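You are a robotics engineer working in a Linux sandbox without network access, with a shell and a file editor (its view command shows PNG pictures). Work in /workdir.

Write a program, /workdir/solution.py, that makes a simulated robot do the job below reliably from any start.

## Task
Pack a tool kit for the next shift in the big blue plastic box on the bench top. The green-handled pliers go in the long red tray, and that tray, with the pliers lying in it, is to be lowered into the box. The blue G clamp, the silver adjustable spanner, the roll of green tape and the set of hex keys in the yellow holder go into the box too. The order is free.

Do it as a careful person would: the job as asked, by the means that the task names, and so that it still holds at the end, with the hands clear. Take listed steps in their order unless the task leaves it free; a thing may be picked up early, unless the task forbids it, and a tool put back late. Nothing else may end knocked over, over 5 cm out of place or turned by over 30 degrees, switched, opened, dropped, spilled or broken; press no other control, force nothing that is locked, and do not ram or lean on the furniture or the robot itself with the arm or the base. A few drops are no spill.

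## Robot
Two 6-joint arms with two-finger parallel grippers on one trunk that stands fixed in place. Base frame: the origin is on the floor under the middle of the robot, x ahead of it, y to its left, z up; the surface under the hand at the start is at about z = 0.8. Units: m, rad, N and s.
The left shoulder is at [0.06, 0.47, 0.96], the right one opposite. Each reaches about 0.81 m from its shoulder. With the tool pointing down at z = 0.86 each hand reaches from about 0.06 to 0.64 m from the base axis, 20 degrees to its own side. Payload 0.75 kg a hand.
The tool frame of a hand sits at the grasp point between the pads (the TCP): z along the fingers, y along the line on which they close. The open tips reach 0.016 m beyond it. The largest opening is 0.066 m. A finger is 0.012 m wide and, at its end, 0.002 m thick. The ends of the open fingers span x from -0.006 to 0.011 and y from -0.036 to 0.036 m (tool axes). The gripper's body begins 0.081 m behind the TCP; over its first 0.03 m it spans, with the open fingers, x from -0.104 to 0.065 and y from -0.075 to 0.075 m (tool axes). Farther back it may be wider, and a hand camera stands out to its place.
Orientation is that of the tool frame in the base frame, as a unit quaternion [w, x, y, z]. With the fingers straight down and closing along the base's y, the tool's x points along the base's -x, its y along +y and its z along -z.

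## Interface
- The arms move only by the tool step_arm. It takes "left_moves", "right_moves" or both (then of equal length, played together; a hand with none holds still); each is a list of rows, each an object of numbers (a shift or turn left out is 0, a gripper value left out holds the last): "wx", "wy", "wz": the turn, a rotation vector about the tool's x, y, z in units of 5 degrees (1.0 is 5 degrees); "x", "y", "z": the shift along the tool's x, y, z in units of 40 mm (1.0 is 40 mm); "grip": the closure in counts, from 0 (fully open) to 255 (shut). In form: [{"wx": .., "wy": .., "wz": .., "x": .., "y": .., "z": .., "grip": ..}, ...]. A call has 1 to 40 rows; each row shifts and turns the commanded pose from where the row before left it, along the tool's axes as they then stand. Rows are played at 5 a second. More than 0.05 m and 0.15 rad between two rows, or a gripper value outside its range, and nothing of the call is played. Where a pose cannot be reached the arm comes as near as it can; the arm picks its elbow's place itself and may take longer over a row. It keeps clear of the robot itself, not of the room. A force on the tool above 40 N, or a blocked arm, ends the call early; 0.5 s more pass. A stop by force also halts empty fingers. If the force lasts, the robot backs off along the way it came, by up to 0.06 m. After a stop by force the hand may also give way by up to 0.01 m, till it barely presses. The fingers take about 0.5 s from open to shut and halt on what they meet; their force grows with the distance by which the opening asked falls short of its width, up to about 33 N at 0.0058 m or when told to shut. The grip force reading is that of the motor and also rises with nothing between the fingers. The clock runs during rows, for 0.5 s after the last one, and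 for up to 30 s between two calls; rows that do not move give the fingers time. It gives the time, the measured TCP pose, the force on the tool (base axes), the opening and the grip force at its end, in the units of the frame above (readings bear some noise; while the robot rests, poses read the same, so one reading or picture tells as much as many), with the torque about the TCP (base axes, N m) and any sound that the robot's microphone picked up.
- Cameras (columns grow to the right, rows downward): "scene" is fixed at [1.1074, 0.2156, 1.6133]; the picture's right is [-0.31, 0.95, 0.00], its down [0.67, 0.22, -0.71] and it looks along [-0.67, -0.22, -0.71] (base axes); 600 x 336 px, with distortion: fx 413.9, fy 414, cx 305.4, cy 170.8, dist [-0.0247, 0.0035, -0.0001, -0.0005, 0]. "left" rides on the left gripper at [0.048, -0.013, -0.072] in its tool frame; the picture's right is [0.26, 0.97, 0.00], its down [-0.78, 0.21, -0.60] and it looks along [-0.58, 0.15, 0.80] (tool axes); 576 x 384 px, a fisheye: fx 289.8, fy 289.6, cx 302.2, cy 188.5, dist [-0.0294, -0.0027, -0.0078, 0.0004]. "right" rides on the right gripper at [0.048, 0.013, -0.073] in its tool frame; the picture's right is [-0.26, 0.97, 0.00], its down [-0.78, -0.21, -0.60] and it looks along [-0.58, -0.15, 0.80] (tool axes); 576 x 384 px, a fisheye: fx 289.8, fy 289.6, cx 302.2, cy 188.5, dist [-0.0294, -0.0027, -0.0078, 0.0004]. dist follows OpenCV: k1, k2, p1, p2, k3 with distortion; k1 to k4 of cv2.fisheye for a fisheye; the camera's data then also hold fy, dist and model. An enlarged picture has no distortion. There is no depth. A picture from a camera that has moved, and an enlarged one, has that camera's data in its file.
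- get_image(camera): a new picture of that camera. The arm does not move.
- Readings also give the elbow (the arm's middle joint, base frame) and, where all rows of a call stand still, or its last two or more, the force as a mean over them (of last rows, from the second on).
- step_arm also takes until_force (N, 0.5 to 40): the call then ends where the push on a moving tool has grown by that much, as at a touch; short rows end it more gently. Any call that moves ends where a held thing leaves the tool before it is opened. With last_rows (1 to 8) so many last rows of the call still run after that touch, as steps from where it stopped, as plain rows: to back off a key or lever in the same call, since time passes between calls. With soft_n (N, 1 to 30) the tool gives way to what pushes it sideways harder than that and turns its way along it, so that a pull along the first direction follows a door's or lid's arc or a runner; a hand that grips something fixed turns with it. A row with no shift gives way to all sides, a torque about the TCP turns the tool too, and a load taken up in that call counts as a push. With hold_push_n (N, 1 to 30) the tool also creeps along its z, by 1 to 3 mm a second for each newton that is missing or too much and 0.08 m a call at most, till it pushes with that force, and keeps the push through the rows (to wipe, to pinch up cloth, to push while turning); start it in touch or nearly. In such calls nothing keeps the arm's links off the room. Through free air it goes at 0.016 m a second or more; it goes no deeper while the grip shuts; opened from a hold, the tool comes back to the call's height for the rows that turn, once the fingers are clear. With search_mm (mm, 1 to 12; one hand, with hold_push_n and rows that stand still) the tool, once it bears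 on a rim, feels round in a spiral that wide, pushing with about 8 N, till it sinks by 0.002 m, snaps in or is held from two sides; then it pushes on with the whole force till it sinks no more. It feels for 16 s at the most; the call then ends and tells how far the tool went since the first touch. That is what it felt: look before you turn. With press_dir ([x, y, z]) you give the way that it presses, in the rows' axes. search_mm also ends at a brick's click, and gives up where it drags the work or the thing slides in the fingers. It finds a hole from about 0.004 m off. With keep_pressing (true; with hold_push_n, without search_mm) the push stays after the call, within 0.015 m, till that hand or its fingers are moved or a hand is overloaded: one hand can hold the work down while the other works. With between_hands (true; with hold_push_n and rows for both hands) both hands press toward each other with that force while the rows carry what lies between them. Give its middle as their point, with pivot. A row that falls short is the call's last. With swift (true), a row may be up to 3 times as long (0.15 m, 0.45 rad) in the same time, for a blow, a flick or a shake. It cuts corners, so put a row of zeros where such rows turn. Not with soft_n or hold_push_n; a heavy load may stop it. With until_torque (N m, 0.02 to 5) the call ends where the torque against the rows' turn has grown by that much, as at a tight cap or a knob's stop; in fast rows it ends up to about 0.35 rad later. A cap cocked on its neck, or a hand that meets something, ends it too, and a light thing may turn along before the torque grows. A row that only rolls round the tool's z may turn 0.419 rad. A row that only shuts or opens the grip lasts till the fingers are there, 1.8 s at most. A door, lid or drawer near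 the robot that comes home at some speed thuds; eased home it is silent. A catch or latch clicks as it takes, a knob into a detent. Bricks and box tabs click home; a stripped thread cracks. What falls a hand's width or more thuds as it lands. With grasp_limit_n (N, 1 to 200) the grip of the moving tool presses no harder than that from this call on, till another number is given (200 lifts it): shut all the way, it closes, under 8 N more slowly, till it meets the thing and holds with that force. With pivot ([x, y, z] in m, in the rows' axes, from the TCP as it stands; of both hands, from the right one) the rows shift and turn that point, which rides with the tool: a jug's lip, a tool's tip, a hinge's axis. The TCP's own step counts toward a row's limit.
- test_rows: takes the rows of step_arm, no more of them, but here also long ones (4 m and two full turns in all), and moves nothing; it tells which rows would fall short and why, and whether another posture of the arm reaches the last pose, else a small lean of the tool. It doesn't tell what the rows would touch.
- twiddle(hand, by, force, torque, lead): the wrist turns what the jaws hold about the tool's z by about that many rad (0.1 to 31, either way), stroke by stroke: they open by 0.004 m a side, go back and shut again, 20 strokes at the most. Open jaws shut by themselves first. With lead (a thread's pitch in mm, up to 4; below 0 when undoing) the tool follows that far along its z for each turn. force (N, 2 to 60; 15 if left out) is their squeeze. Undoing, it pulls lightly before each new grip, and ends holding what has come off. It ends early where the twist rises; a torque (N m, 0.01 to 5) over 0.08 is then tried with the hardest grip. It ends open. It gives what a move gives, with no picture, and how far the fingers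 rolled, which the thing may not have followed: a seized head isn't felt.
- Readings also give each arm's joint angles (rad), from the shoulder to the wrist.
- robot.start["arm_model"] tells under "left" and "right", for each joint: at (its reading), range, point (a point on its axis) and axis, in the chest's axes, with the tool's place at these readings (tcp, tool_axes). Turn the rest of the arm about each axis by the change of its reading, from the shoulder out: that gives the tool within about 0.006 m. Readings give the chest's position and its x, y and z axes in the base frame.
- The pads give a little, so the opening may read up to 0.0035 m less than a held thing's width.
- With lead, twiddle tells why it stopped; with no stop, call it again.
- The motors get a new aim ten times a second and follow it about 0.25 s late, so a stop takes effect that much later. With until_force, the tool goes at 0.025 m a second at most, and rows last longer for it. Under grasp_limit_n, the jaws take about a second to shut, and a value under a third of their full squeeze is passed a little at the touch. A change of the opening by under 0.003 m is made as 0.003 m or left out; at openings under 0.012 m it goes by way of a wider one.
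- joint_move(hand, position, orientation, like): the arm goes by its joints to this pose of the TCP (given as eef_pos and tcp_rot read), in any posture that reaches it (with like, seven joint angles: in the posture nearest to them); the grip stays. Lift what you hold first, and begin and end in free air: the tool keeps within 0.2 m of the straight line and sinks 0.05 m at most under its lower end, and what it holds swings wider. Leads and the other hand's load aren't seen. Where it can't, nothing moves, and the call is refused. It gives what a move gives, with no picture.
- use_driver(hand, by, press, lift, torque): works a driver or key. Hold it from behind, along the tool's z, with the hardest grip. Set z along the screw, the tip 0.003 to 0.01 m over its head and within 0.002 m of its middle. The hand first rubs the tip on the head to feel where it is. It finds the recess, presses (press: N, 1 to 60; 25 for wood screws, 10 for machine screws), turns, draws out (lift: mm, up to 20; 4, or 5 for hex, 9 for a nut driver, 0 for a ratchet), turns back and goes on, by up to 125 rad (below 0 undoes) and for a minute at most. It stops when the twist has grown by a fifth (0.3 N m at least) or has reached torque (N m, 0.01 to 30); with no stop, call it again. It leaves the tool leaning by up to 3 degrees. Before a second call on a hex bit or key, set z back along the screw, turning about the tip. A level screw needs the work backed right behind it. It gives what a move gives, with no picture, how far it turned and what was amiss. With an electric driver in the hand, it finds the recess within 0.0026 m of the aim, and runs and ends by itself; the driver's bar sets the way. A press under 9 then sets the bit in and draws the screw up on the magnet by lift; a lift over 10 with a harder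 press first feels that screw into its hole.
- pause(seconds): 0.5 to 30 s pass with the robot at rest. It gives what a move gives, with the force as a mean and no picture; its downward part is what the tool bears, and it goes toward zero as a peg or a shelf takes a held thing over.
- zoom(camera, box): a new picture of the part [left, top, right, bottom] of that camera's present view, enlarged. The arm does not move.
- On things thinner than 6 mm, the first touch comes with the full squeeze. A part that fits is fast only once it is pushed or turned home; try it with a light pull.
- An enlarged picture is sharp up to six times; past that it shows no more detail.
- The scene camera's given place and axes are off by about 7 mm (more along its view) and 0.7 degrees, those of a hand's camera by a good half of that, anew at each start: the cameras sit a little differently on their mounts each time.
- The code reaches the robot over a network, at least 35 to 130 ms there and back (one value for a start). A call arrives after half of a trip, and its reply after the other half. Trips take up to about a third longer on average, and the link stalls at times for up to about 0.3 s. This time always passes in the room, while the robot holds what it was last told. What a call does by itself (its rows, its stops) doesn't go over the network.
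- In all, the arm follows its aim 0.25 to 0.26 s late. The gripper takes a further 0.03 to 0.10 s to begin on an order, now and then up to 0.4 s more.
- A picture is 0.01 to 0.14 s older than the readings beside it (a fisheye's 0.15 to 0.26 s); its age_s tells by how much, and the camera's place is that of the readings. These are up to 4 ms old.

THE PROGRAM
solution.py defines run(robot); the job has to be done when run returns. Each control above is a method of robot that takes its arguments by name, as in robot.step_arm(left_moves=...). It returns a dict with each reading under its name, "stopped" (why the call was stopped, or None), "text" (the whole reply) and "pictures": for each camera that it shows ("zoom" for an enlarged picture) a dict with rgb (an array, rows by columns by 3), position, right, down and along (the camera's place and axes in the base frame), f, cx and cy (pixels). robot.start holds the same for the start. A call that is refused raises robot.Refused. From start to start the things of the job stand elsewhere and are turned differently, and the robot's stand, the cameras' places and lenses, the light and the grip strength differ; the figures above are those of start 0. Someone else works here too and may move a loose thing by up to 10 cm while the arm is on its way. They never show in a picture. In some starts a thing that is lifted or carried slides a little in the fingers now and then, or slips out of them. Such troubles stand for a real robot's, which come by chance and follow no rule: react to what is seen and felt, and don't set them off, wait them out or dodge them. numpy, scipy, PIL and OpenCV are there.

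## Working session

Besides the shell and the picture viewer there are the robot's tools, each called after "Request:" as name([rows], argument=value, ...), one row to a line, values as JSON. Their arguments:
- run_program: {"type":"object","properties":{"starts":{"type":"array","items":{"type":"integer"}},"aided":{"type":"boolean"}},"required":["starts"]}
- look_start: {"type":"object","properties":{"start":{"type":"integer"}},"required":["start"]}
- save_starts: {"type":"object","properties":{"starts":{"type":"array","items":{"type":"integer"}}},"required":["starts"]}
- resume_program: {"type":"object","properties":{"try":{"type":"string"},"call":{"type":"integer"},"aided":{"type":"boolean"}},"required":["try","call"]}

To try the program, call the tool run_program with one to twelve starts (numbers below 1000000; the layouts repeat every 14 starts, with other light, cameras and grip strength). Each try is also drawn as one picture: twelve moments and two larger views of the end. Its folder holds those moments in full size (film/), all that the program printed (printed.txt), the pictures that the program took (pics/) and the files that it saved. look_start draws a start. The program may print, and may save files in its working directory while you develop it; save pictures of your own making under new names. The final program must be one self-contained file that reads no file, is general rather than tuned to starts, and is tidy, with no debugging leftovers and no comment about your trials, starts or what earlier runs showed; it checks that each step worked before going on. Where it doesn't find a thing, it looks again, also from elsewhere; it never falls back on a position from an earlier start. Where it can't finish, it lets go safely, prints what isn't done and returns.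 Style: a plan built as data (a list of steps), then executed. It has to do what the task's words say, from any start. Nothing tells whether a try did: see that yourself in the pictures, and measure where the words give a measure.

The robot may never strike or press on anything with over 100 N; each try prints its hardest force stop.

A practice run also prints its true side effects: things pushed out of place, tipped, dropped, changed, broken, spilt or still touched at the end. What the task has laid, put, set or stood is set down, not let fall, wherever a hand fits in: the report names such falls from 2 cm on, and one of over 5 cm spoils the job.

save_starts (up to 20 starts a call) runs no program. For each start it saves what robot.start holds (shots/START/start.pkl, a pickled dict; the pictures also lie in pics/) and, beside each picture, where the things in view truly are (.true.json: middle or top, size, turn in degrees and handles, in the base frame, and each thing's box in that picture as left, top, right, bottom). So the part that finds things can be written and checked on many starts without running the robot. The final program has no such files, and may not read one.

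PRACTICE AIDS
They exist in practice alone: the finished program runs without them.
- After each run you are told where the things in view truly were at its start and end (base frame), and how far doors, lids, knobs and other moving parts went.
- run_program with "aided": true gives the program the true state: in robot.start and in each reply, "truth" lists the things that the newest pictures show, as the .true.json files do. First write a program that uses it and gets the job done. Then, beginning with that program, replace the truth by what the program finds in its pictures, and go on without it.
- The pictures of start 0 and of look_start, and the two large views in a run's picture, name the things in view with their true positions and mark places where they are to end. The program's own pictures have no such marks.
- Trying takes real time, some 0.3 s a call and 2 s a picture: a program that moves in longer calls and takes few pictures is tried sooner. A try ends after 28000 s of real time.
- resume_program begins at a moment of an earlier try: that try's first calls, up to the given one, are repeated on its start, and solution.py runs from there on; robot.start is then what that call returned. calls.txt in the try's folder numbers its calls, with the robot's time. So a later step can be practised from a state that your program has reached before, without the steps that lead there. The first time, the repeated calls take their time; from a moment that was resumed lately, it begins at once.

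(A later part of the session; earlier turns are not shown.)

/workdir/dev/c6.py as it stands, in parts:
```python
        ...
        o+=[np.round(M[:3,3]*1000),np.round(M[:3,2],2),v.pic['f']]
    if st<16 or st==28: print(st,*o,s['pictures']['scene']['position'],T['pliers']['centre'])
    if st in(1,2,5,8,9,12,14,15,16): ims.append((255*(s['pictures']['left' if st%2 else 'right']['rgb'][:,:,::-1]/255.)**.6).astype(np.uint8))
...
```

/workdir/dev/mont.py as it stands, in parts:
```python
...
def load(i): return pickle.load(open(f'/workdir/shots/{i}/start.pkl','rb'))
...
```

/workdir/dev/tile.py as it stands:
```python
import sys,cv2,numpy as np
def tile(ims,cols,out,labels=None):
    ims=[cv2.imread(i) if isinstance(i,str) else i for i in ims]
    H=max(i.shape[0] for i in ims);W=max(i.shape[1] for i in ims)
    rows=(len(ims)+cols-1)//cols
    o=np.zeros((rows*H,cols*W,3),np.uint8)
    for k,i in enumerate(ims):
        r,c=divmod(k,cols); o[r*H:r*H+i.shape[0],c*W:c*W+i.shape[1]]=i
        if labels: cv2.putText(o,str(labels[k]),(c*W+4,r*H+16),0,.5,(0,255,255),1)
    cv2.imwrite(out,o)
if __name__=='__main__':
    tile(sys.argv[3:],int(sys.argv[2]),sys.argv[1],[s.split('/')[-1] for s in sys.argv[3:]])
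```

View /workdir/dev/t.png

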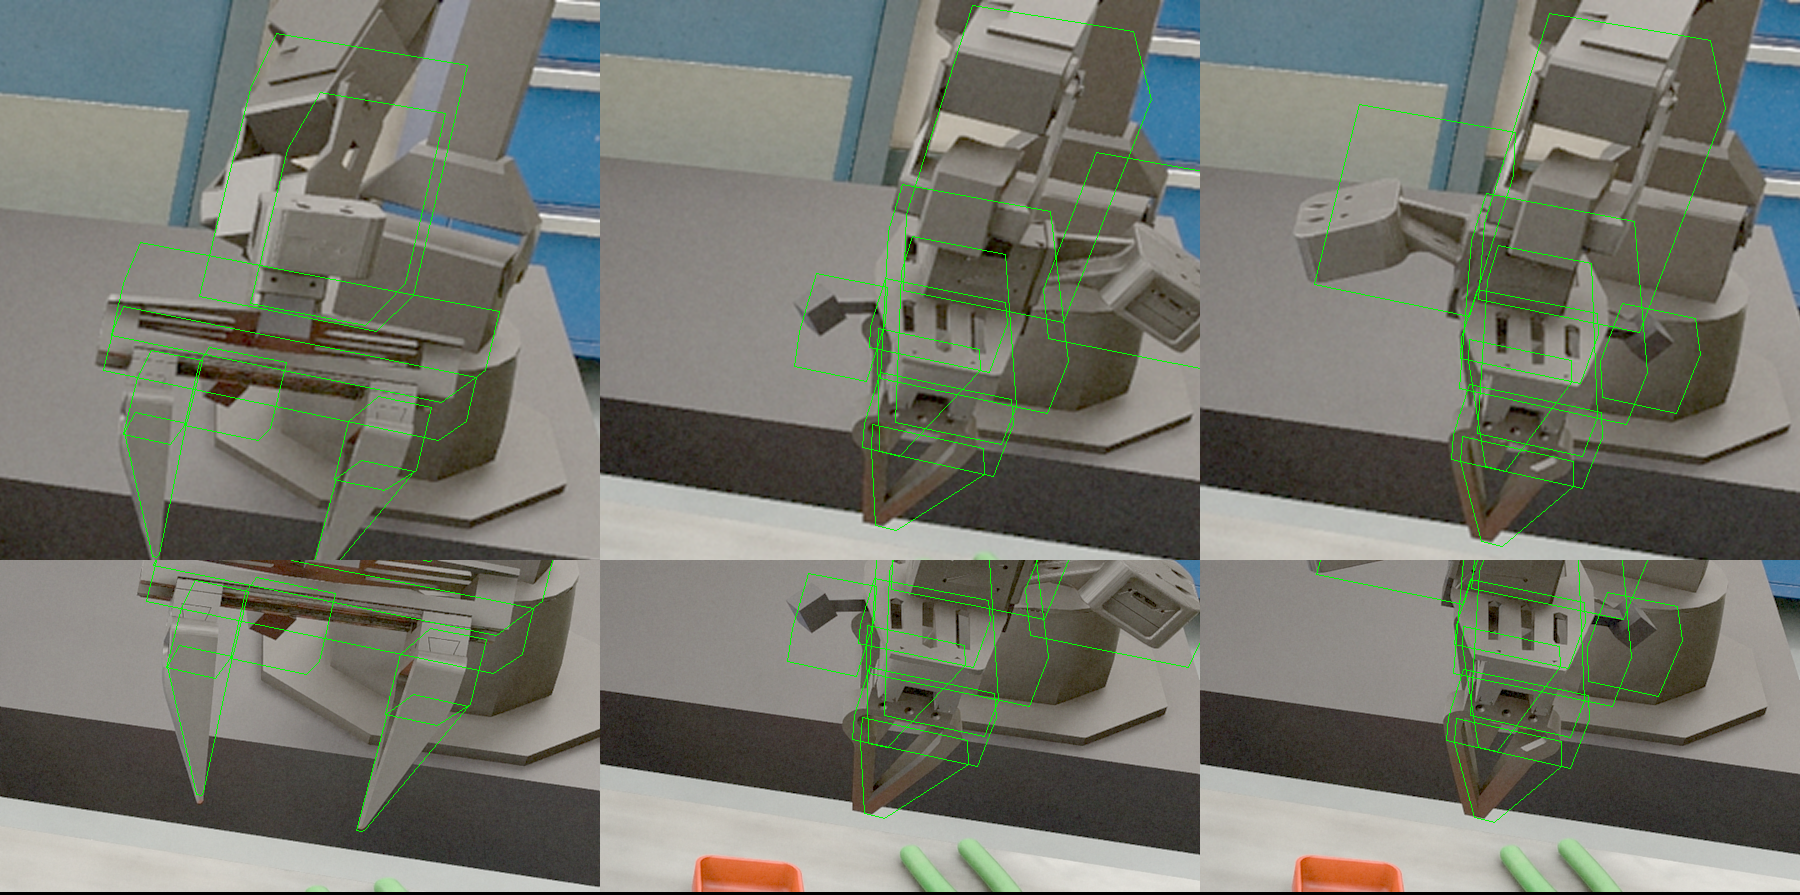

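```bash
cd /workdir; cat > dev/p1.py <<'E'
"""Pack the tool kit into the blue box.

The things are found by matching their outlines in the pictures.  One Kalman
filter holds where they lie together with the errors of the scene camera and of
both arms, so every look with a hand camera also corrects that arm.  Grips and
places in the box are chosen together, for reach and for clearance.  The job is
the list PLAN at the end; each step is checked, and repeated if it did not hold.

Poses are 4 x 4 matrices in the base frame.  The hand frame is the tool frame
turned upright: it is the identity with the fingers down, closing along y.
"""
import itertools
from dataclasses import dataclass, field, replace

import cv2
import numpy as np
from numpy.linalg import inv, norm
from scipy import ndimage
from scipy.spatial.transform import Rotation

MM = 0.001
DEG = np.pi / 180
BENCH = 0.8                                 # height of the bench top
WORK_AREA = ((0.17, 0.92), (-0.70, 0.78))   # x and y range in which things are sought
SIDES = ("left", "right")


# ---------------------------------------------------------------- geometry

def turn(vector):
    return Rotation.from_rotvec(vector).as_matrix()


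def frame(rotation=np.eye(3), at=(0, 0, 0)):
    pose = np.eye(4)
    pose[:3, :3], pose[:3, 3] = rotation, at
    return pose


def shift(x=0.0, y=0.0, z=0.0):
    return frame(at=(x, y, z))


def flat(x, y, yaw, z=0.0):
    return frame(turn([0, 0, yaw]), (x, y, z))


def twist(vector):
    return frame(turn(vector[3:]), vector[:3])


def untwist(pose):
    return np.r_[pose[:3, 3], Rotation.from_matrix(pose[:3, :3]).as_rotvec()]


def apply(pose, points):
    return np.asarray(points) @ pose[:3, :3].T + pose[:3, 3]


def yaw_of(pose):
    """The turn about the vertical that is left when the lean is taken out."""
    return np.arctan2(pose[..., 1, 0] - pose[..., 0, 1], pose[..., 0, 0] + pose[..., 1, 1])


def wrap(angle, period=2 * np.pi):
    return (angle + period / 2) % period - period / 2


def ramp(value, low, high):
    return np.clip((value - low) / (high - low), 0, 1)


# ---------------------------------------------------------------- shapes (convex parts, in mm)

def block(xs, ys, zs):
    return np.array(list(itertools.product(xs, ys, zs)), float)


def prism(corners, zs):
    return np.array([(x, y, z) for x, y in corners for z in zs], float)


def rounded(length, width, radius, zs, at=(0, 0), steps=5):
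    angles = np.concatenate([np.linspace(0, 90, steps) + 90 * k for k in range(4)]) * DEG
    centres = np.repeat([[1, 1], [-1, 1], [-1, -1], [1, -1]], steps, 0)
    centres = centres * [length / 2 - radius, width / 2 - radius] + at
    return prism(centres + radius * np.c_[np.cos(angles), np.sin(angles)], zs)


def drum(xs, y, z, radius):
    angles = np.arange(0, 360, 22.5) * DEG
    return np.array([(x, y + radius * np.cos(a), z + radius * np.sin(a)) for x in xs for a in angles])


def tube(nodes):
    """Parts along nodes of (x, y, z, level radius, upright radius)."""
    k = np.arange(60) + 0.5
    z, around = 1 - k / 30, k * np.pi * (3 - 5 ** 0.5)
    ball = 1.025 * np.c_[np.sqrt(1 - z * z) * np.cos(around), np.sqrt(1 - z * z) * np.sin(around), z]
    balls = [np.array(node[:3]) + ball * (node[3], node[3], node[4]) for node in nodes]
    return [np.vstack(pair) for pair in zip(balls, balls[1:])]


def bend(x, y, radius, start):
    return [(x + radius * np.cos(a), y + radius * np.sin(a)) for a in (start - np.arange(0, 91, 30)) * DEG]


def mirrored(parts):
    return [part * [1, -1, 1] for part in parts]


def both_sides(parts):
    return parts + mirrored(parts)


def metres(parts):
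    return [part * MM for part in parts]


def walk(loop, step):
    """Evenly spaced points round a closed polygon, and its direction at each."""
    sides = np.roll(loop, -1, 0) - loop
    lengths = norm(sides, axis=1) + 1e-12
    ends = np.r_[0, np.cumsum(lengths)]
    along = np.arange(min(step, ends[-1]) / 2, ends[-1], step)
    k = np.searchsorted(ends, along) - 1
    ways = sides[k] / lengths[k, None]
    return loop[k] + ways * (along - ends[k])[:, None], ways


def hull(points, seen_as=None):
    plane = points[:, :2] if seen_as is None else seen_as
    return points[cv2.convexHull(plane.astype(np.float32), returnPoints=False).ravel()]


def outline(parts, eye, step):
    """Points on the silhouette of the parts as seen from an eye above them, and its direction."""
    def cast(points):
        return (points[:, :2] - eye[:2]) / np.maximum(eye[2] - points[:, 2:], MM)

    loops = [hull(part, cast(part)) for part in parts]
    walks = [walk(loop, step) for loop in loops]
    owner = np.concatenate([np.full(len(w[0]), k) for k, w in enumerate(walks)])
    points, ways = (np.vstack(column) for column in zip(*walks))
    along = cast(points + ways * 1e-4) - cast(points)
    along /= norm(along, axis=1, keepdims=True) + 1e-15
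    outside = cast(points) + along[:, ::-1] * [1, -1] * 0.4 * MM / max(eye[2], 0.03)
    keep = np.ones(len(points), bool)
    for k, loop in enumerate(loops):
        corners = cast(loop)
        sides = np.roll(corners, -1, 0) - corners
        cross = sides[:, 0] * (outside[:, 1:] - corners[:, 1]) - sides[:, 1] * (outside[:, :1] - corners[:, 0])
        keep &= ~((cross >= 0).all(1) & (owner != k))
    return points[keep], ways[keep]


@dataclass(frozen=True)
class Grip:
    """A place to take a thing by: the pinch point and the hand's yaw in the thing's frame."""
    x: float
    y: float
    yaw: float
    width: float            # of the thing between the fingers
    opening: float          # of the fingers on the way down
    tip_height: float       # of the fingertips over what the thing lies on
    cost: float = 0.0
    pitch: float = 40.0     # largest lean about the closing line, degrees
    roll: float = 20.0      # largest lean across it, degrees


@dataclass(eq=False)
class Shape:
    """A thing as it lies in one way; its origin is under its middle."""
    colour: str
    seen: list                                      # the parts that have this colour
    bare: list = field(default_factory=list)        # its other parts
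    holes: list = field(default_factory=list)       # loops that bound the colour from within
    grips: list = field(default_factory=list)
    period: float = 2 * np.pi                       # of its symmetry about the vertical
    hollow: tuple = None                            # inner length, width and floor height

    def __post_init__(self):
        self.corners = np.vstack(self.seen + self.bare)
        self.height = self.corners[:, 2].max()
        self.footprint = hull(self.corners)[:, :2]
        self.radius = norm(self.footprint, axis=1).max()

    def contour(self, eye, step):
        pieces = [outline(self.seen, eye, step)] + [walk(hole[::-1], step) for hole in self.holes]
        return (np.vstack(column) for column in zip(*pieces))

    def turned_over(self):
        return replace(self, seen=mirrored(self.seen), bare=mirrored(self.bare),
                       grips=[replace(grip, y=-grip.y, yaw=-grip.yaw) for grip in self.grips])


BOX = Shape(
    "blue", metres([rounded(311, 411, 20, (115, 120)), rounded(298.5, 398.5, 14, (3, 115))]),
    period=np.pi, hollow=(0.290, 0.390, 0.005))

TRAY = Shape(
    "red", metres([rounded(229.5, 64.7, 10, (3, 24.3))]),
    period=np.pi, hollow=(0.225, 0.060, 0.003))

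PLIERS = Shape(
    "green",
    metres(both_sides(tube([(x, y, 8.5, r, 1.25 * r) for x, y, r in (
        (-80, 20.5, 6.5), (-60, 21, 6.5), (-40, 21, 6.5), (-15, 18.5, 6.8), (9, 14.8, 8.2))]))),
    bare=metres(both_sides([prism([(16, 0), (16, 18), (36, 11.5), (36, 0)], (3, 14)),
                            prism([(36, 0), (36, 11.5), (68, 12), (87, 5), (87, 0)], (2, 15))])),
    grips=[Grip(0.027, 0, 0, 0.030, 0.060, 0.003, pitch=20, roll=10)])

CLAMP = Shape(
    "violet",
    metres(tube([(x, y, 12, 10.5, 10) for x, y in
                 [(-36, -12)] + bend(-11, 14, 25, 180) + bend(62, 14, 25, 90) + [(87, -12)]])
           + [drum((-47, -25), -20.5, 12.5, 12), drum((74, 82), -20.5, 12.5, 11.5)]),
    bare=metres([drum((-97, 18), -20.5, 12.5, 5.5), drum((18, 27), -20.5, 12.5, 11),
                 block((-92, -86), (-50, 10), (10, 16))]),
    grips=[Grip(0.012, 0.039, 0, 0.021, 0.050, 0.003, 0.3),
           Grip(-0.036, 0.006, 90 * DEG, 0.021, 0.055, 0.003, 0.3),
           Grip(0.000, -0.0205, 0, 0.011, 0.040, 0.003, 0.3)])

SPANNER = Shape(
    "steel",
    metres([rounded(115, 21, 10.4, (2, 9), at=(-46.5, 1)),
            prism([(0, -9.5), (0, 11.5), (42, 14.5), (42, -12.5)], (2, 9)),
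            prism([(38, 7), (41, 19.5), (48, 24.7), (70, 27.6), (87, 21), (104, 3), (100, -11),
                   (88, -24), (71, -27), (58, -23.7), (46, -16)], (2, 14))]),
    grips=[Grip(0.018, 0.001, 0, 0.023, 0.055, 0.0005, roll=10)])

TAPE = Shape(
    "green", metres([rounded(62, 62, 31, (1, 19), steps=9)]),
    holes=metres([rounded(41, 41, 20.5, (19,), steps=9)]), period=0.0,
    grips=[Grip(0.024 * np.cos(a), 0.024 * np.sin(a), a + 90 * DEG, 0.0135, 0.038, 0.005, pitch=45, roll=10)
           for a in np.arange(0, 360, 30) * DEG])

HEX_KEYS = Shape(
    "yellow",
    metres(both_sides([block((-51.5, 51.5), (13, 18), (2, 27.5))]) + [block((-42, 38), (-13, 13), (2, 21.5))]),
    period=np.pi, grips=[Grip(0, 0, 0, 0.036, 0.066, 0.005, roll=30)])

HEX_KEYS_ON_SIDE = Shape(
    "yellow", metres([block((-52, 52), (-14, 14), (1, 36))]),
    period=np.pi, grips=[Grip(0, 0, 0, 0.028, 0.060, 0.002, roll=20)])

SHAPES = {
    "box": [BOX],
    "tray": [TRAY],
    "pliers": [PLIERS],
    "clamp": [CLAMP, CLAMP.turned_over()],
    "spanner": [SPANNER, SPANNER.turned_over()],
    "tape": [TAPE],
    "hex keys": [HEX_KEYS, HEX_KEYS_ON_SIDE],
}

TIP = 0.016                 # the fingertips' depth under the TCP
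FULL_OPENING = 0.066


def finger_wedges(opening):
    """The straight lower parts of both fingers, in the hand frame."""
    wedge = np.vstack([block((-8.0, 1.85), (0.07, 1.87), (-16,)),
                       block((-21.2,), (4.5, 30.7), (50,)), block((25.2,), (6.4, 18), (50,))])
    return both_sides([wedge * MM + [0, opening / 2, 0]])


def finger_blocks(opening):
    """Two blocks for each finger that cover all of it, in the hand frame."""
    lower = np.vstack([block((-8, 2), (0, 2), (-16,)), block((-21, 23), (3, 26), (40,))])
    knuckle = block((-31, 31), (3, 27), (38, 68))
    return both_sides([part * MM + [0, opening / 2, 0] for part in (lower, knuckle)])


HAND_BLOCKS = metres([
    block((-20, 25), (-75, 75), (66, 86)),          # rail
    block((-33, 38), (-75, 75), (86, 112)),         # its plate
    block((-66, -33), (-28, 28), (56, 90)),         # hand camera
    block((38, 116), (-25, 25), (95, 155)),         # bracket
    block((-32, 38), (-40, 40), (112, 215))])       # wrist


# ---------------------------------------------------------------- pictures

def sample(image, pixels, outside=np.nan):
    grid = pixels.astype(np.float32).reshape(-1, pixels.shape[-2], 2)
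    values = cv2.remap(image, grid[..., 0], grid[..., 1], cv2.INTER_LINEAR,
                       borderMode=cv2.BORDER_CONSTANT, borderValue=outside)
    return values.reshape(pixels.shape[:-1] + image.shape[2:])


class View:
    """One picture, white-balanced, with its lens and a mask of what it cannot show."""

    def __init__(self, picture, white=None):
        self.picture = picture
        self.f = picture["f"]
        axes = np.c_[picture["right"], picture["down"], picture["along"]]
        self.stated = frame(Rotation.from_matrix(axes).as_matrix(), picture["position"])
        rgb = cv2.GaussianBlur(picture["rgb"].astype(np.float32), (0, 0), 0.7)
        high, low = rgb.max(2), rgb.min(2)
        grey = (high - low < 0.25 * high) & (high > 60) & (high < 240)
        if white is None:
            white = np.median(rgb[grey], 0) if grey.sum() > 2000 else np.full(3, 140.0)
        self.white = white
        self.rgb = rgb * (white.mean() / white).astype(np.float32)
        self.blind = np.zeros(high.shape, np.float32)
        if picture.get("model") == "fisheye":
            rows, columns = np.indices(high.shape)
            self.blind[np.hypot(columns - picture["cx"], rows - picture["cy"]) > 1.0 * self.f] = 1
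        self.maps = {}

    def pixels(self, points):
        """Where points, given in the camera's frame, show in the picture."""
        x, y, z = np.moveaxis(points, -1, 0)
        model, k = self.picture.get("model"), self.picture.get("dist")
        if model == "fisheye":
            across = np.hypot(x, y) + 1e-12
            angle = np.minimum(np.arctan2(across, z), 1.45)
            gain = angle * np.polyval([k[3], k[2], k[1], k[0], 1], angle ** 2) / across
            u, v = x * gain, y * gain
        else:
            u, v = x / np.maximum(z, MM), y / np.maximum(z, MM)
            if k is not None:
                r2 = np.minimum(u * u + v * v, 2)
                gain = np.polyval([k[4], k[1], k[0], 1], r2)
                u, v = (u * gain + 2 * k[2] * u * v + k[3] * (r2 + 2 * u * u),
                        v * gain + 2 * k[3] * u * v + k[2] * (r2 + 2 * v * v))
        return np.stack([self.picture["cx"] + self.f * u,
                         self.picture["cy"] + self.picture.get("fy", self.f) * v], -1)

    def cover(self, parts, pose, margin=4):
        """Mark as blind what these parts hide; pose is theirs in the camera's frame."""
        mask = np.zeros(self.blind.shape, np.uint8)
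        for part in parts:
            points, _ = outline([part], inv(pose)[:3, 3], 2 * MM)
            if len(points) > 2:
                cv2.fillPoly(mask, [self.pixels(apply(pose, points)).round().astype(np.int32)], 1)
        self.blind = np.maximum(self.blind, cv2.dilate(mask, np.ones((2 * margin + 1,) * 2, np.uint8)))

    def colour(self, name):
        """How much each pixel has of the named colour; an edge of it is a step of about 1."""
        if name not in self.maps:
            r, g, b = cv2.split(self.rgb)
            high = self.rgb.max(2)
            scale = high + 15
            rules = {
                "green": lambda: ramp((g - np.maximum(r, b)) / scale, 0.06, 0.26),
                "red": lambda: ramp((r - np.maximum(g, b)) / scale, 0.15, 0.45) * (1 - ramp(g / (r + 1), 0.55, 0.7)),
                "yellow": lambda: ramp((np.minimum(r, 1.25 * g) - b) / scale, 0.15, 0.45) * ramp(g / (r + 1), 0.5, 0.65),
                "blue": lambda: ramp((b - r) / scale, 0.10, 0.36),
                "violet": lambda: ramp((b - np.maximum(r, g)) / scale, 0.06, 0.28),
                "black": lambda: 1 - ramp(high / self.white.mean(), 0.25, 0.6),
                "steel": lambda: 2 * np.log(self.rgb.min(2) + 15),
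            }
            self.maps[name] = rules[name]().astype(np.float32)
        return self.maps[name]

    def edges(self, colour, pose, points, ways, reach):
        """Seek the colour's edge across a contour, up to reach pixels away.

        Gives for each point the edge's distance outward, whether one was found, whether the
        point is in view, and by how many pixels it moves outward for a shift in its own frame.
        """
        at = self.pixels(apply(pose, points))
        moves = np.stack([self.pixels(apply(pose, points + axis * 1e-5)) - at for axis in np.eye(3)], 1) / 1e-5
        along = np.einsum("ni,nij->nj", ways, moves)
        out = along[:, ::-1] * [-1, 1] / (norm(along, axis=1, keepdims=True) + 1e-12)
        span = 2 if reach < 8 else 3
        steps = np.arange(-reach - span, reach + span + 1)
        line = at[:, None] + out[:, None] * steps[:, None]
        values = sample(self.colour(colour), line)
        values[~(sample(self.blind, line) < 0.5)] = np.nan
        count = 2 * reach + 1
        fall = sum(values[:, span - k:][:, :count] - values[:, span + k:][:, :count]
                   for k in range(1, span + 1)) / span
        in_view = np.isfinite(fall[:, reach])
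        fall, steps = np.nan_to_num(fall), steps[span:-span]
        best = np.argmax(np.minimum(fall, 1.2) * (1 - 0.5 * (steps / (reach + 1)) ** 2), 1)
        found = in_view & (fall[np.arange(len(at)), best] > 0.3)
        fine = steps[best, None] + np.arange(-3, 3.1, 0.5)
        rgb = sample(self.rgb, at[:, None] + out[:, None] * fine[..., None], 0)
        slope = ((rgb[:, :-2] - rgb[:, 2:]) * (rgb[:, :1] - rgb[:, -1:])).sum(2)
        slope = np.maximum(slope - 0.6 * slope.max(1, keepdims=True), 0) + 1e-9
        distance = (slope * fine[:, 1:-1]).sum(1) / slope.sum(1)
        return distance, found, in_view, np.einsum("nij,nj->ni", moves, out)


@dataclass
class Match:
    """A shape fitted into a picture."""
    pose: np.ndarray        # in the camera's frame
    information: np.ndarray  # on a twist of that pose
    support: float          # share of the contour in view that lies on an edge
    in_view: float          # share of the contour that is in view


def fit(view, colour, contour, pose, spread, reach, hidden=None, pivot=np.eye(4)):
    """Move a contour onto the picture's edges; spread is how far it may shift and turn about pivot."""
    start = pose
    stiffness = np.diag(np.asarray(spread, float) ** -2)
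    reaches = [r for r in (40, 30, 22, 16, 11, 8, 6) if r <= reach] + [5, 4, 3, 3]
    for reach in reaches:
        eye = inv(pose)[:3, 3]
        points, ways = contour(eye, max(1.5 * MM, 3 * norm(eye) / view.f))
        distance, found, in_view, gain = view.edges(colour, pose, points, ways, reach)
        if hidden is not None:
            in_view &= ~hidden(apply(pose, points))
        found &= in_view
        gain = gain @ pivot[:3, :3]
        jacobian = np.c_[gain, np.cross(apply(inv(pivot), points), gain)]
        weight = found / (1 + (3 * distance / reach) ** 2) / 1.5 ** 2
        information = jacobian.T @ (jacobian * weight[:, None])
        pull = jacobian.T @ (weight * distance) + stiffness @ untwist(inv(pose @ pivot) @ start @ pivot)
        pose = pose @ pivot @ twist(np.linalg.solve(information + stiffness, pull)) @ inv(pivot)
    slack = max(1.5, 1.2 * MM * view.f / norm(eye))
    support = (found & (np.abs(distance) < slack)).sum() / max(in_view.sum(), 1)
    return Match(pose, information, support, in_view.mean())


def candidates(view, camera, shape, level, area, hidden):
    """Likely poses of a shape lying at this level, from a top view of the area."""
    cell = np.clip(shape.radius / 45, 1.5 * MM, 5 * MM)
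    height = level + shape.height / 2
    border = shape.radius + 0.1
    xs, ys = (np.arange(low - border, high + border, cell) for low, high in area)
    ground = np.stack([*np.meshgrid(xs, ys), np.full((len(ys), len(xs)), height)], -1)
    in_camera = apply(inv(camera), ground)
    pixels = view.pixels(in_camera)
    usable = sample(view.blind, pixels) < 0.5
    if hidden is not None:
        usable &= ~hidden(in_camera.reshape(-1, 3)).reshape(usable.shape)
    top = np.where(usable, sample(view.colour(shape.colour), pixels), np.float32(np.nan))
    gx, gy = (np.nan_to_num(cv2.Sobel(top, cv2.CV_32F, *order)) / 8 for order in ((1, 0), (0, 1)))
    size = np.hypot(gx, gy) + 1e-6
    gx, gy, strength = gx / size, gy / size, ramp(size, 0.02, 0.12)
    if shape.colour == "steel":
        high = view.rgb.max(2)
        grey = ((high - view.rgb.min(2) < 0.2 * high) & (high > 0.5 * view.white.mean())).astype(np.float32)
        strength *= cv2.dilate(sample(grey, pixels, 0), np.ones((3, 3)))
        gx, gy, cue = gx * gx - gy * gy, 2 * gx * gy, strength * ramp(size, 0.05, 0.4)
    else:
        cue = np.nan_to_num(top) if shape is not BOX else np.nan_to_num(top) * 2 - 1
    edge_field = cv2.GaussianBlur(np.dstack([gx, gy]) * strength[..., None], (0, 0), 1.3)
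    cue = cv2.GaussianBlur(cue, (0, 0), shape.radius / cell / 4)
    inner = (np.abs(xs - xs.mean()) < np.ptp(area[0]) / 2 + 0.04) & \
            (np.abs(ys - ys.mean()) < np.ptp(area[1]) / 2 + 0.04)[:, None]
    cue = cue * inner
    peaks = np.argwhere((cue == ndimage.maximum_filter(cue, int(shape.radius / cell))) & (cue > 0.04))
    peaks = peaks[np.argsort(-cue[tuple(peaks.T)])][:10]
    yaws = np.arange(0, shape.period, max(5 * DEG, 0.011 / shape.radius)) if shape.period else [0.0]
    half = int((shape.radius + shape.height) / cell) + 2
    window = half + int(0.85 * shape.radius / cell)
    edge_field = np.pad(edge_field, ((window, window), (window, window), (0, 0)))
    results = []
    for row, column in peaks:
        patch = edge_field[row:row + 2 * window + 1, column:column + 2 * window + 1]
        eye = camera[:3, 3] - ground[row, column]
        scored = []
        for yaw in yaws:
            lying = flat(0, 0, yaw, -shape.height / 2)
            points, ways = shape.contour(apply(inv(lying), eye), 1.5 * cell)
            near, far = (apply(lying, p) for p in (points, points + ways * 1e-4))
            near, far = (eye[:2] + (p[:, :2] - eye[:2]) * eye[2] / (eye[2] - p[:, 2:]) for p in (near, far))
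            inward = np.arctan2(*(far - near).T[::-1]) + np.pi / 2
            inward *= 2 if shape.colour == "steel" else 1
            template = np.zeros((2 * half + 1, 2 * half + 1, 2), np.float32)
            u, v = np.clip((near / cell).round().astype(int) + half, 0, 2 * half).T
            template[v, u] = np.c_[np.cos(inward), np.sin(inward)] / len(u)
            _, score, _, (u, v) = cv2.minMaxLoc(cv2.matchTemplate(patch, template, cv2.TM_CCORR))
            x, y = ground[row, column, :2] + (np.array([u, v]) + half - window) * cell
            scored.append((score, flat(x, y, yaw, level)))
        results += sorted(scored, key=lambda item: -item[0])[:2]
    return [pose for score, pose in sorted(results, key=lambda item: -item[0])[:6] if score > 0.06]


def calibrate_mount(view, mount, opening):
    """The hand camera's true pose in the hand frame, from where it sees the fingers."""
    def contour(eye, _):
        points, ways = outline(finger_wedges(opening), eye, MM)
        straight = points[:, 2] < np.where(points[:, 0] < -0.004, 0.022, 0.042)
        return points[straight], ways[straight]

    match = fit(view, "black", contour, inv(mount), [3.5 * MM] * 3 + [0.25 * DEG] * 3, 40, pivot=mount)
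    return inv(match.pose), match.support
E
cat > dev/t1.py <<'E'
import sys; sys.path.insert(0,'/workdir/dev')
from p1 import *
import pickle,json,time
from tile import tile
np.set_printoptions(suppress=True,linewidth=200,precision=2)
NAMES={'parts tote':'box','pin tray':'tray','pliers':'pliers','g clamp':'clamp','adjustable spanner':'spanner','insulating tape':'tape','hex key set':'hex keys'}
def behind(boxpose,camera):
    rel=inv(boxpose)@camera; eye=rel[:3,3]
    def hidden(pc):
        p=apply(rel,pc); t=np.clip((.12-p[:,2:])/(eye[2]-p[:,2:]),0,1)
        h=np.zeros(len(p),bool)
        for s in np.linspace(0,1,5): q=p+(eye-p)*t*s; h|=(np.abs(q[:,0])<.159)&(np.abs(q[:,1])<.209)
        return h
    return hidden
for st in map(int,sys.argv[1:]):
    s=pickle.load(open(f'/workdir/shots/{st}/start.pkl','rb'))
    T={NAMES[t['name']]:t for t in json.load(open(f'/workdir/shots/{st}/pics/000_scene.true.json'))['things'] if t['name'] in NAMES}
    v=View(s['pictures']['scene']); C=v.stated; hid=None; line=f'{st:2d} '; t0=time.time()
    for n,shapes in SHAPES.items():
        sh=shapes[0]; res=[]
        for O in candidates(v,C,sh,BENCH,WORK_AREA,hid):
            m=fit(v,sh.colour,sh.contour,inv(C)@O,[.02,.02,.008,.02,.02,.15],8,hid); P=C@m.pose
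            good=norm(P[:2,3]-T[n]['centre'][:2])<.05 and (not sh.period or abs(wrap(yaw_of(P)-T[n]['yaw']*DEG,sh.period))<.2)
            res.append((m.support,m.in_view,good,P))
        g=[r for r in res if r[2]]; b=[r for r in res if not r[2]]
        f=lambda L:'%.2f/%.2f'%max(L,key=lambda r:r[0]*r[1]**.3)[:2] if L else '----/----'
        line+=f'| {n[:4]} {f(g)} x {f(b)} '
        if n=='box': hid=behind(max(res,key=lambda r:r[0])[3],C)
    print(line,round(time.time()-t0,1))
E
python3 dev/t1.py $(seq 0 19)
```

```text
 0 | box 0.90/1.00 x ----/---- | tray 1.00/1.00 x ----/---- | plie 0.64/1.00 x 0.38/1.00 | clam 0.72/0.95 x 0.50/0.05 | span 0.72/1.00 x ----/---- | tape 0.72/1.00 x 0.50/0.39 | hex  0.80/1.00 x 0.57/0.30  5.6
 1 | box 0.87/1.00 x ----/---- | tray 1.00/1.00 x ----/---- | plie 0.95/1.00 x 0.43/1.00 | clam 0.85/0.33 x 0.65/0.28 | span 0.86/1.00 x 0.36/1.00 | tape 0.83/1.00 x 0.49/1.00 | hex  0.85/1.00 x 0.35/0.96  5.1
 2 | box 0.87/1.00 x ----/---- | tray 1.00/1.00 x ----/---- | plie 0.78/1.00 x 0.34/1.00 | clam 0.68/0.77 x 0.33/0.04 | span 0.51/1.00 x 0.66/1.00 | tape 0.81/1.00 x 0.38/1.00 | hex  0.90/1.00 x 0.45/1.00  5.2
 3 | box 0.91/1.00 x ----/---- | tray 1.00/1.00 x ----/---- | plie 0.88/1.00 x 0.49/1.00 | clam 0.70/0.91 x 0.40/1.00 | span 0.54/1.00 x 0.38/1.00 | tape 0.68/1.00 x 0.42/0.45 | hex  0.68/0.98 x 0.42/0.85  5.6
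 4 | box 0.96/1.00 x ----/---- | tray 1.00/1.00 x 0.37/0.33 | plie 0.98/1.00 x 0.40/1.00 | clam 0.81/1.00 x 0.37/1.00 | span 0.38/1.00 x 0.53/1.00 | tape 0.64/1.00 x 0.42/1.00 | hex  0.88/1.00 x 0.35/1.00  5.0
 5 | box 0.92/1.00 x ----/---- | tray 1.00/0.80 x 0.20/0.66 | plie 0.69/1.00 x 0.49/1.00 | clam 0.79/1.00 x 0.50/1.00 | span 0.38/1.00 x 0.45/1.00 | tape 0.81/1.00 x 0.50/1.00 | hex  0.77/1.00 x 0.48/1.00  6.2
 6 | box 0.96/1.00 x ----/---- | tray 1.00/0.90 x 0.23/0.67 | plie 0.67/1.00 x 0.45/1.00 | clam 0.90/1.00 x 0.39/1.00 | span 0.35/1.00 x 0.53/1.00 | tape 0.97/1.00 x 0.44/1.00 | hex  0.80/1.00 x 0.43/0.79  6.4
 7 | box 0.97/1.00 x ----/---- | tray 1.00/1.00 x 0.39/0.37 | plie 0.94/1.00 x 0.41/1.00 | clam 0.93/1.00 x 0.46/1.00 | span 0.41/1.00 x 0.33/1.00 | tape 0.82/1.00 x 0.58/1.00 | hex  0.72/1.00 x 0.79/0.44  5.8
 8 | box 0.95/1.00 x 0.15/1.00 | tray 1.00/0.92 x 0.29/0.70 | plie 0.67/1.00 x 0.47/1.00 | clam 0.96/1.00 x 0.52/1.00 | span ----/---- x 0.56/1.00 | tape 0.64/1.00 x 0.54/1.00 | hex  0.88/1.00 x 0.57/1.00  6.1
 9 | box 0.95/1.00 x ----/---- | tray 1.00/1.00 x 0.58/0.31 | plie 0.96/1.00 x 0.39/1.00 | clam 0.88/0.94 x 0.23/1.00 | span 0.75/1.00 x 0.42/1.00 | tape 0.79/1.00 x 0.50/0.34 | hex  0.82/1.00 x 0.31/0.89  4.8
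10 | box 0.86/1.00 x ----/---- | tray 1.00/1.00 x ----/---- | plie 1.00/1.00 x 0.71/0.31 | clam 0.92/0.40 x 0.47/0.26 | span 0.37/1.00 x 0.46/1.00 | tape 1.00/0.46 x 0.28/1.00 | hex  0.64/1.00 x 0.47/0.44  5.0
11 | box 0.98/1.00 x ----/---- | tray 1.00/1.00 x 0.80/0.17 | plie 0.67/1.00 x 0.47/1.00 | clam 0.93/1.00 x 0.50/1.00 | span 0.57/1.00 x ----/---- | tape 0.84/1.00 x 0.55/1.00 | hex  0.70/1.00 x 0.35/1.00  5.7
12 | box 0.98/1.00 x ----/---- | tray 1.00/0.48 x 0.20/1.00 | plie 0.51/1.00 x 0.51/1.00 | clam 0.92/1.00 x 0.44/1.00 | span 0.70/1.00 x 0.61/1.00 | tape 0.69/1.00 x 0.46/1.00 | hex  0.86/1.00 x 0.65/1.00  5.6
13 | box 0.94/1.00 x ----/---- | tray 1.00/1.00 x 0.30/0.59 | plie 0.98/1.00 x 0.40/1.00 | clam 0.91/1.00 x 0.44/1.00 | span 0.36/1.00 x 0.50/1.00 | tape 0.93/1.00 x 0.34/1.00 | hex  0.96/1.00 x 0.33/1.00  5.2
14 | box 0.99/1.00 x ----/---- | tray 1.00/0.66 x 0.60/0.26 | plie 0.93/1.00 x 0.41/1.00 | clam 0.96/1.00 x 0.43/1.00 | span 0.22/1.00 x 0.56/1.00 | tape 0.95/1.00 x 0.68/1.00 | hex  0.77/1.00 x 0.41/1.00  5.6
15 | box 0.97/1.00 x ----/---- | tray 0.98/0.59 x ----/---- | plie 0.79/1.00 x 0.38/1.00 | clam 0.72/1.00 x 0.51/0.73 | span 0.42/1.00 x 0.47/1.00 | tape 0.64/1.00 x 0.30/1.00 | hex  0.50/1.00 x 0.41/0.69  5.2
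16 | box 0.65/1.00 x ----/---- | tray 1.00/1.00 x ----/---- | plie 1.00/1.00 x 0.43/1.00 | clam 0.84/0.88 x 0.44/0.62 | span 0.84/1.00 x 0.42/1.00 | tape 0.83/1.00 x 0.44/1.00 | hex  0.70/1.00 x 0.35/1.00  4.8
17 | box 0.95/1.00 x ----/---- | tray 1.00/1.00 x 0.30/0.38 | plie 0.40/1.00 x 0.41/1.00 | clam 0.90/1.00 x 0.40/1.00 | span 0.70/1.00 x 0.24/1.00 | tape 0.77/1.00 x 0.36/1.00 | hex  0.81/1.00 x 0.37/0.67  5.3
18 | box 0.85/1.00 x ----/---- | tray 1.00/1.00 x ----/---- | plie 1.00/1.00 x 0.85/0.15 | clam 0.82/0.70 x 0.53/0.65 | span 0.22/1.00 x 0.48/1.00 | tape 0.65/1.00 x 0.33/1.00 | hex  0.75/1.00 x 1.00/0.06  4.9
19 | box 0.99/1.00 x ----/---- | tray 1.00/1.00 x 0.11/0.69 | plie 0.51/1.00 x 0.38/1.00 | clam 0.94/1.00 x 0.62/0.56 | span 0.50/1.00 x 0.40/1.00 | tape 0.62/1.00 x 0.35/1.00 | hex  0.86/1.00 x 0.35/0.98  4.8
```

```bash
cd /workdir; ls -la . dev runs | head -80; wc -l dev/*.py
```

```text
.:
total 32
drwxr-xr-x  7 agent agent 4096 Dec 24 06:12 .
drwxr-xr-x 22 root  root  4096 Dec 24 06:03 ..
drwxr-xr-x  3 agent agent 4096 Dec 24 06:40 dev
drwxr-xr-x  2 agent agent 4096 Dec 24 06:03 pics
drwxr-xr-x  8 agent agent 4096 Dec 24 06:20 runs
drwxr-xr-x 36 agent agent 4096 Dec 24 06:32 shots
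-rw-r--r--  1 agent agent 1641 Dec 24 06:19 solution.py
drwxr-xr-x  3 agent agent 4096 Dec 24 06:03 start0

dev:
total 97104
drwxr-xr-x 3 agent agent     4096 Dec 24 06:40 .
drwxr-xr-x 7 agent agent     4096 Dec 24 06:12 ..
drwxr-xr-x 2 agent agent     4096 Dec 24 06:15 __pycache__
-rw-r--r-- 1 agent agent      730 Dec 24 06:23 c1.py
-rw-r--r-- 1 agent agent     1942 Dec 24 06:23 c2.py
-rw-r--r-- 1 agent agent      874 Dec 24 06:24 c3.py
-rw-r--r-- 1 agent agent     2824 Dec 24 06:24 c4.py
-rw-r--r-- 1 agent agent     1362 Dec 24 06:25 c5.py
-rw-r--r-- 1 agent agent      820 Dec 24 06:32 c6.py
-rw-r--r-- 1 agent agent      572 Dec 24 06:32 c7.py
-rw-r--r-- 1 agent agent     3255 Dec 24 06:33 c8.py
-rw-r--r-- 1 agent agent     1809 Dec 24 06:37 c9.py
-rw-r--r-- 1 agent agent      770 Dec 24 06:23 cams.pkl
-rw-r--r-- 1 agent agent    53445 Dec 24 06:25 err.pkl
-rw-r--r-- 1 agent agent     2768 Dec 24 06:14 kin.py
-rw-r--r-- 1 agent agent  3305372 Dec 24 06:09 m0.png
-rw-r--r-- 1 agent agent  3752317 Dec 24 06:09 m1.png
-rw-r--r-- 1 agent agent  1086451 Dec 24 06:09 m2.png
-rw-r--r-- 1 agent agent      601 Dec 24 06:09 mont.py
-rw-r--r-- 1 agent agent    22178 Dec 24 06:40 p1.py
-rw-r--r-- 1 agent agent     1354 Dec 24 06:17 rect.py
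-rw-r--r-- 1 agent agent  2240310 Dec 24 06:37 t.png
-rw-r--r-- 1 agent agent  1475990 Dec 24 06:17 t1.png
-rw-r--r-- 1 agent agent     1687 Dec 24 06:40 t1.py
-rw-r--r-- 1 agent agent  1533700 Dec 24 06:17 t2.png
-rw-r--r-- 1 agent agent  1517068 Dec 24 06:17 t3.png
-rw-r--r-- 1 agent agent   642730 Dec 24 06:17 t4.png
-rw-r--r-- 1 agent agent      596 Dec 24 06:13 tile.py
-rw-r--r-- 1 agent agent      829 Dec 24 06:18 v1.py
-rw-r--r-- 1 agent agent      454 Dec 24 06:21 v2.py
-rw-r--r-- 1 agent agent    10050 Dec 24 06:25 vis.py
-rw-r--r-- 1 agent agent 83688022 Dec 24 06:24 zooms.pkl

runs:
total 32
drwxr-xr-x 8 agent agent 4096 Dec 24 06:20 .
drwxr-xr-x 7 agent agent 4096 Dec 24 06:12 ..
drwxr-xr-x 4 agent agent 4096 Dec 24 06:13 002_start4
drwxr-xr-x 4 agent agent 4096 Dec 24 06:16 003_start0
drwxr-xr-x 4 agent agent 4096 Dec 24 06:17 003_start13
drwxr-xr-x 4 agent agent 4096 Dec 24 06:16 003_start4
drwxr-xr-x 4 agent agent 4096 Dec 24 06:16 003_start6
drwxr-xr-x 4 agent agent 4096 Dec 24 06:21 004_start2
   16 dev/c1.py
   40 dev/c2.py
   20 dev/c3.py
   58 dev/c4.py
   25 dev/c5.py
   17 dev/c6.py
   12 dev/c7.py
   59 dev/c8.py
   28 dev/c9.py
   58 dev/kin.py
   12 dev/mont.py
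  485 dev/p1.py
   27 dev/rect.py
   29 dev/t1.py
   12 dev/tile.py
   17 dev/v1.py
    8 dev/v2.py
  173 dev/vis.py
 1096 total
```

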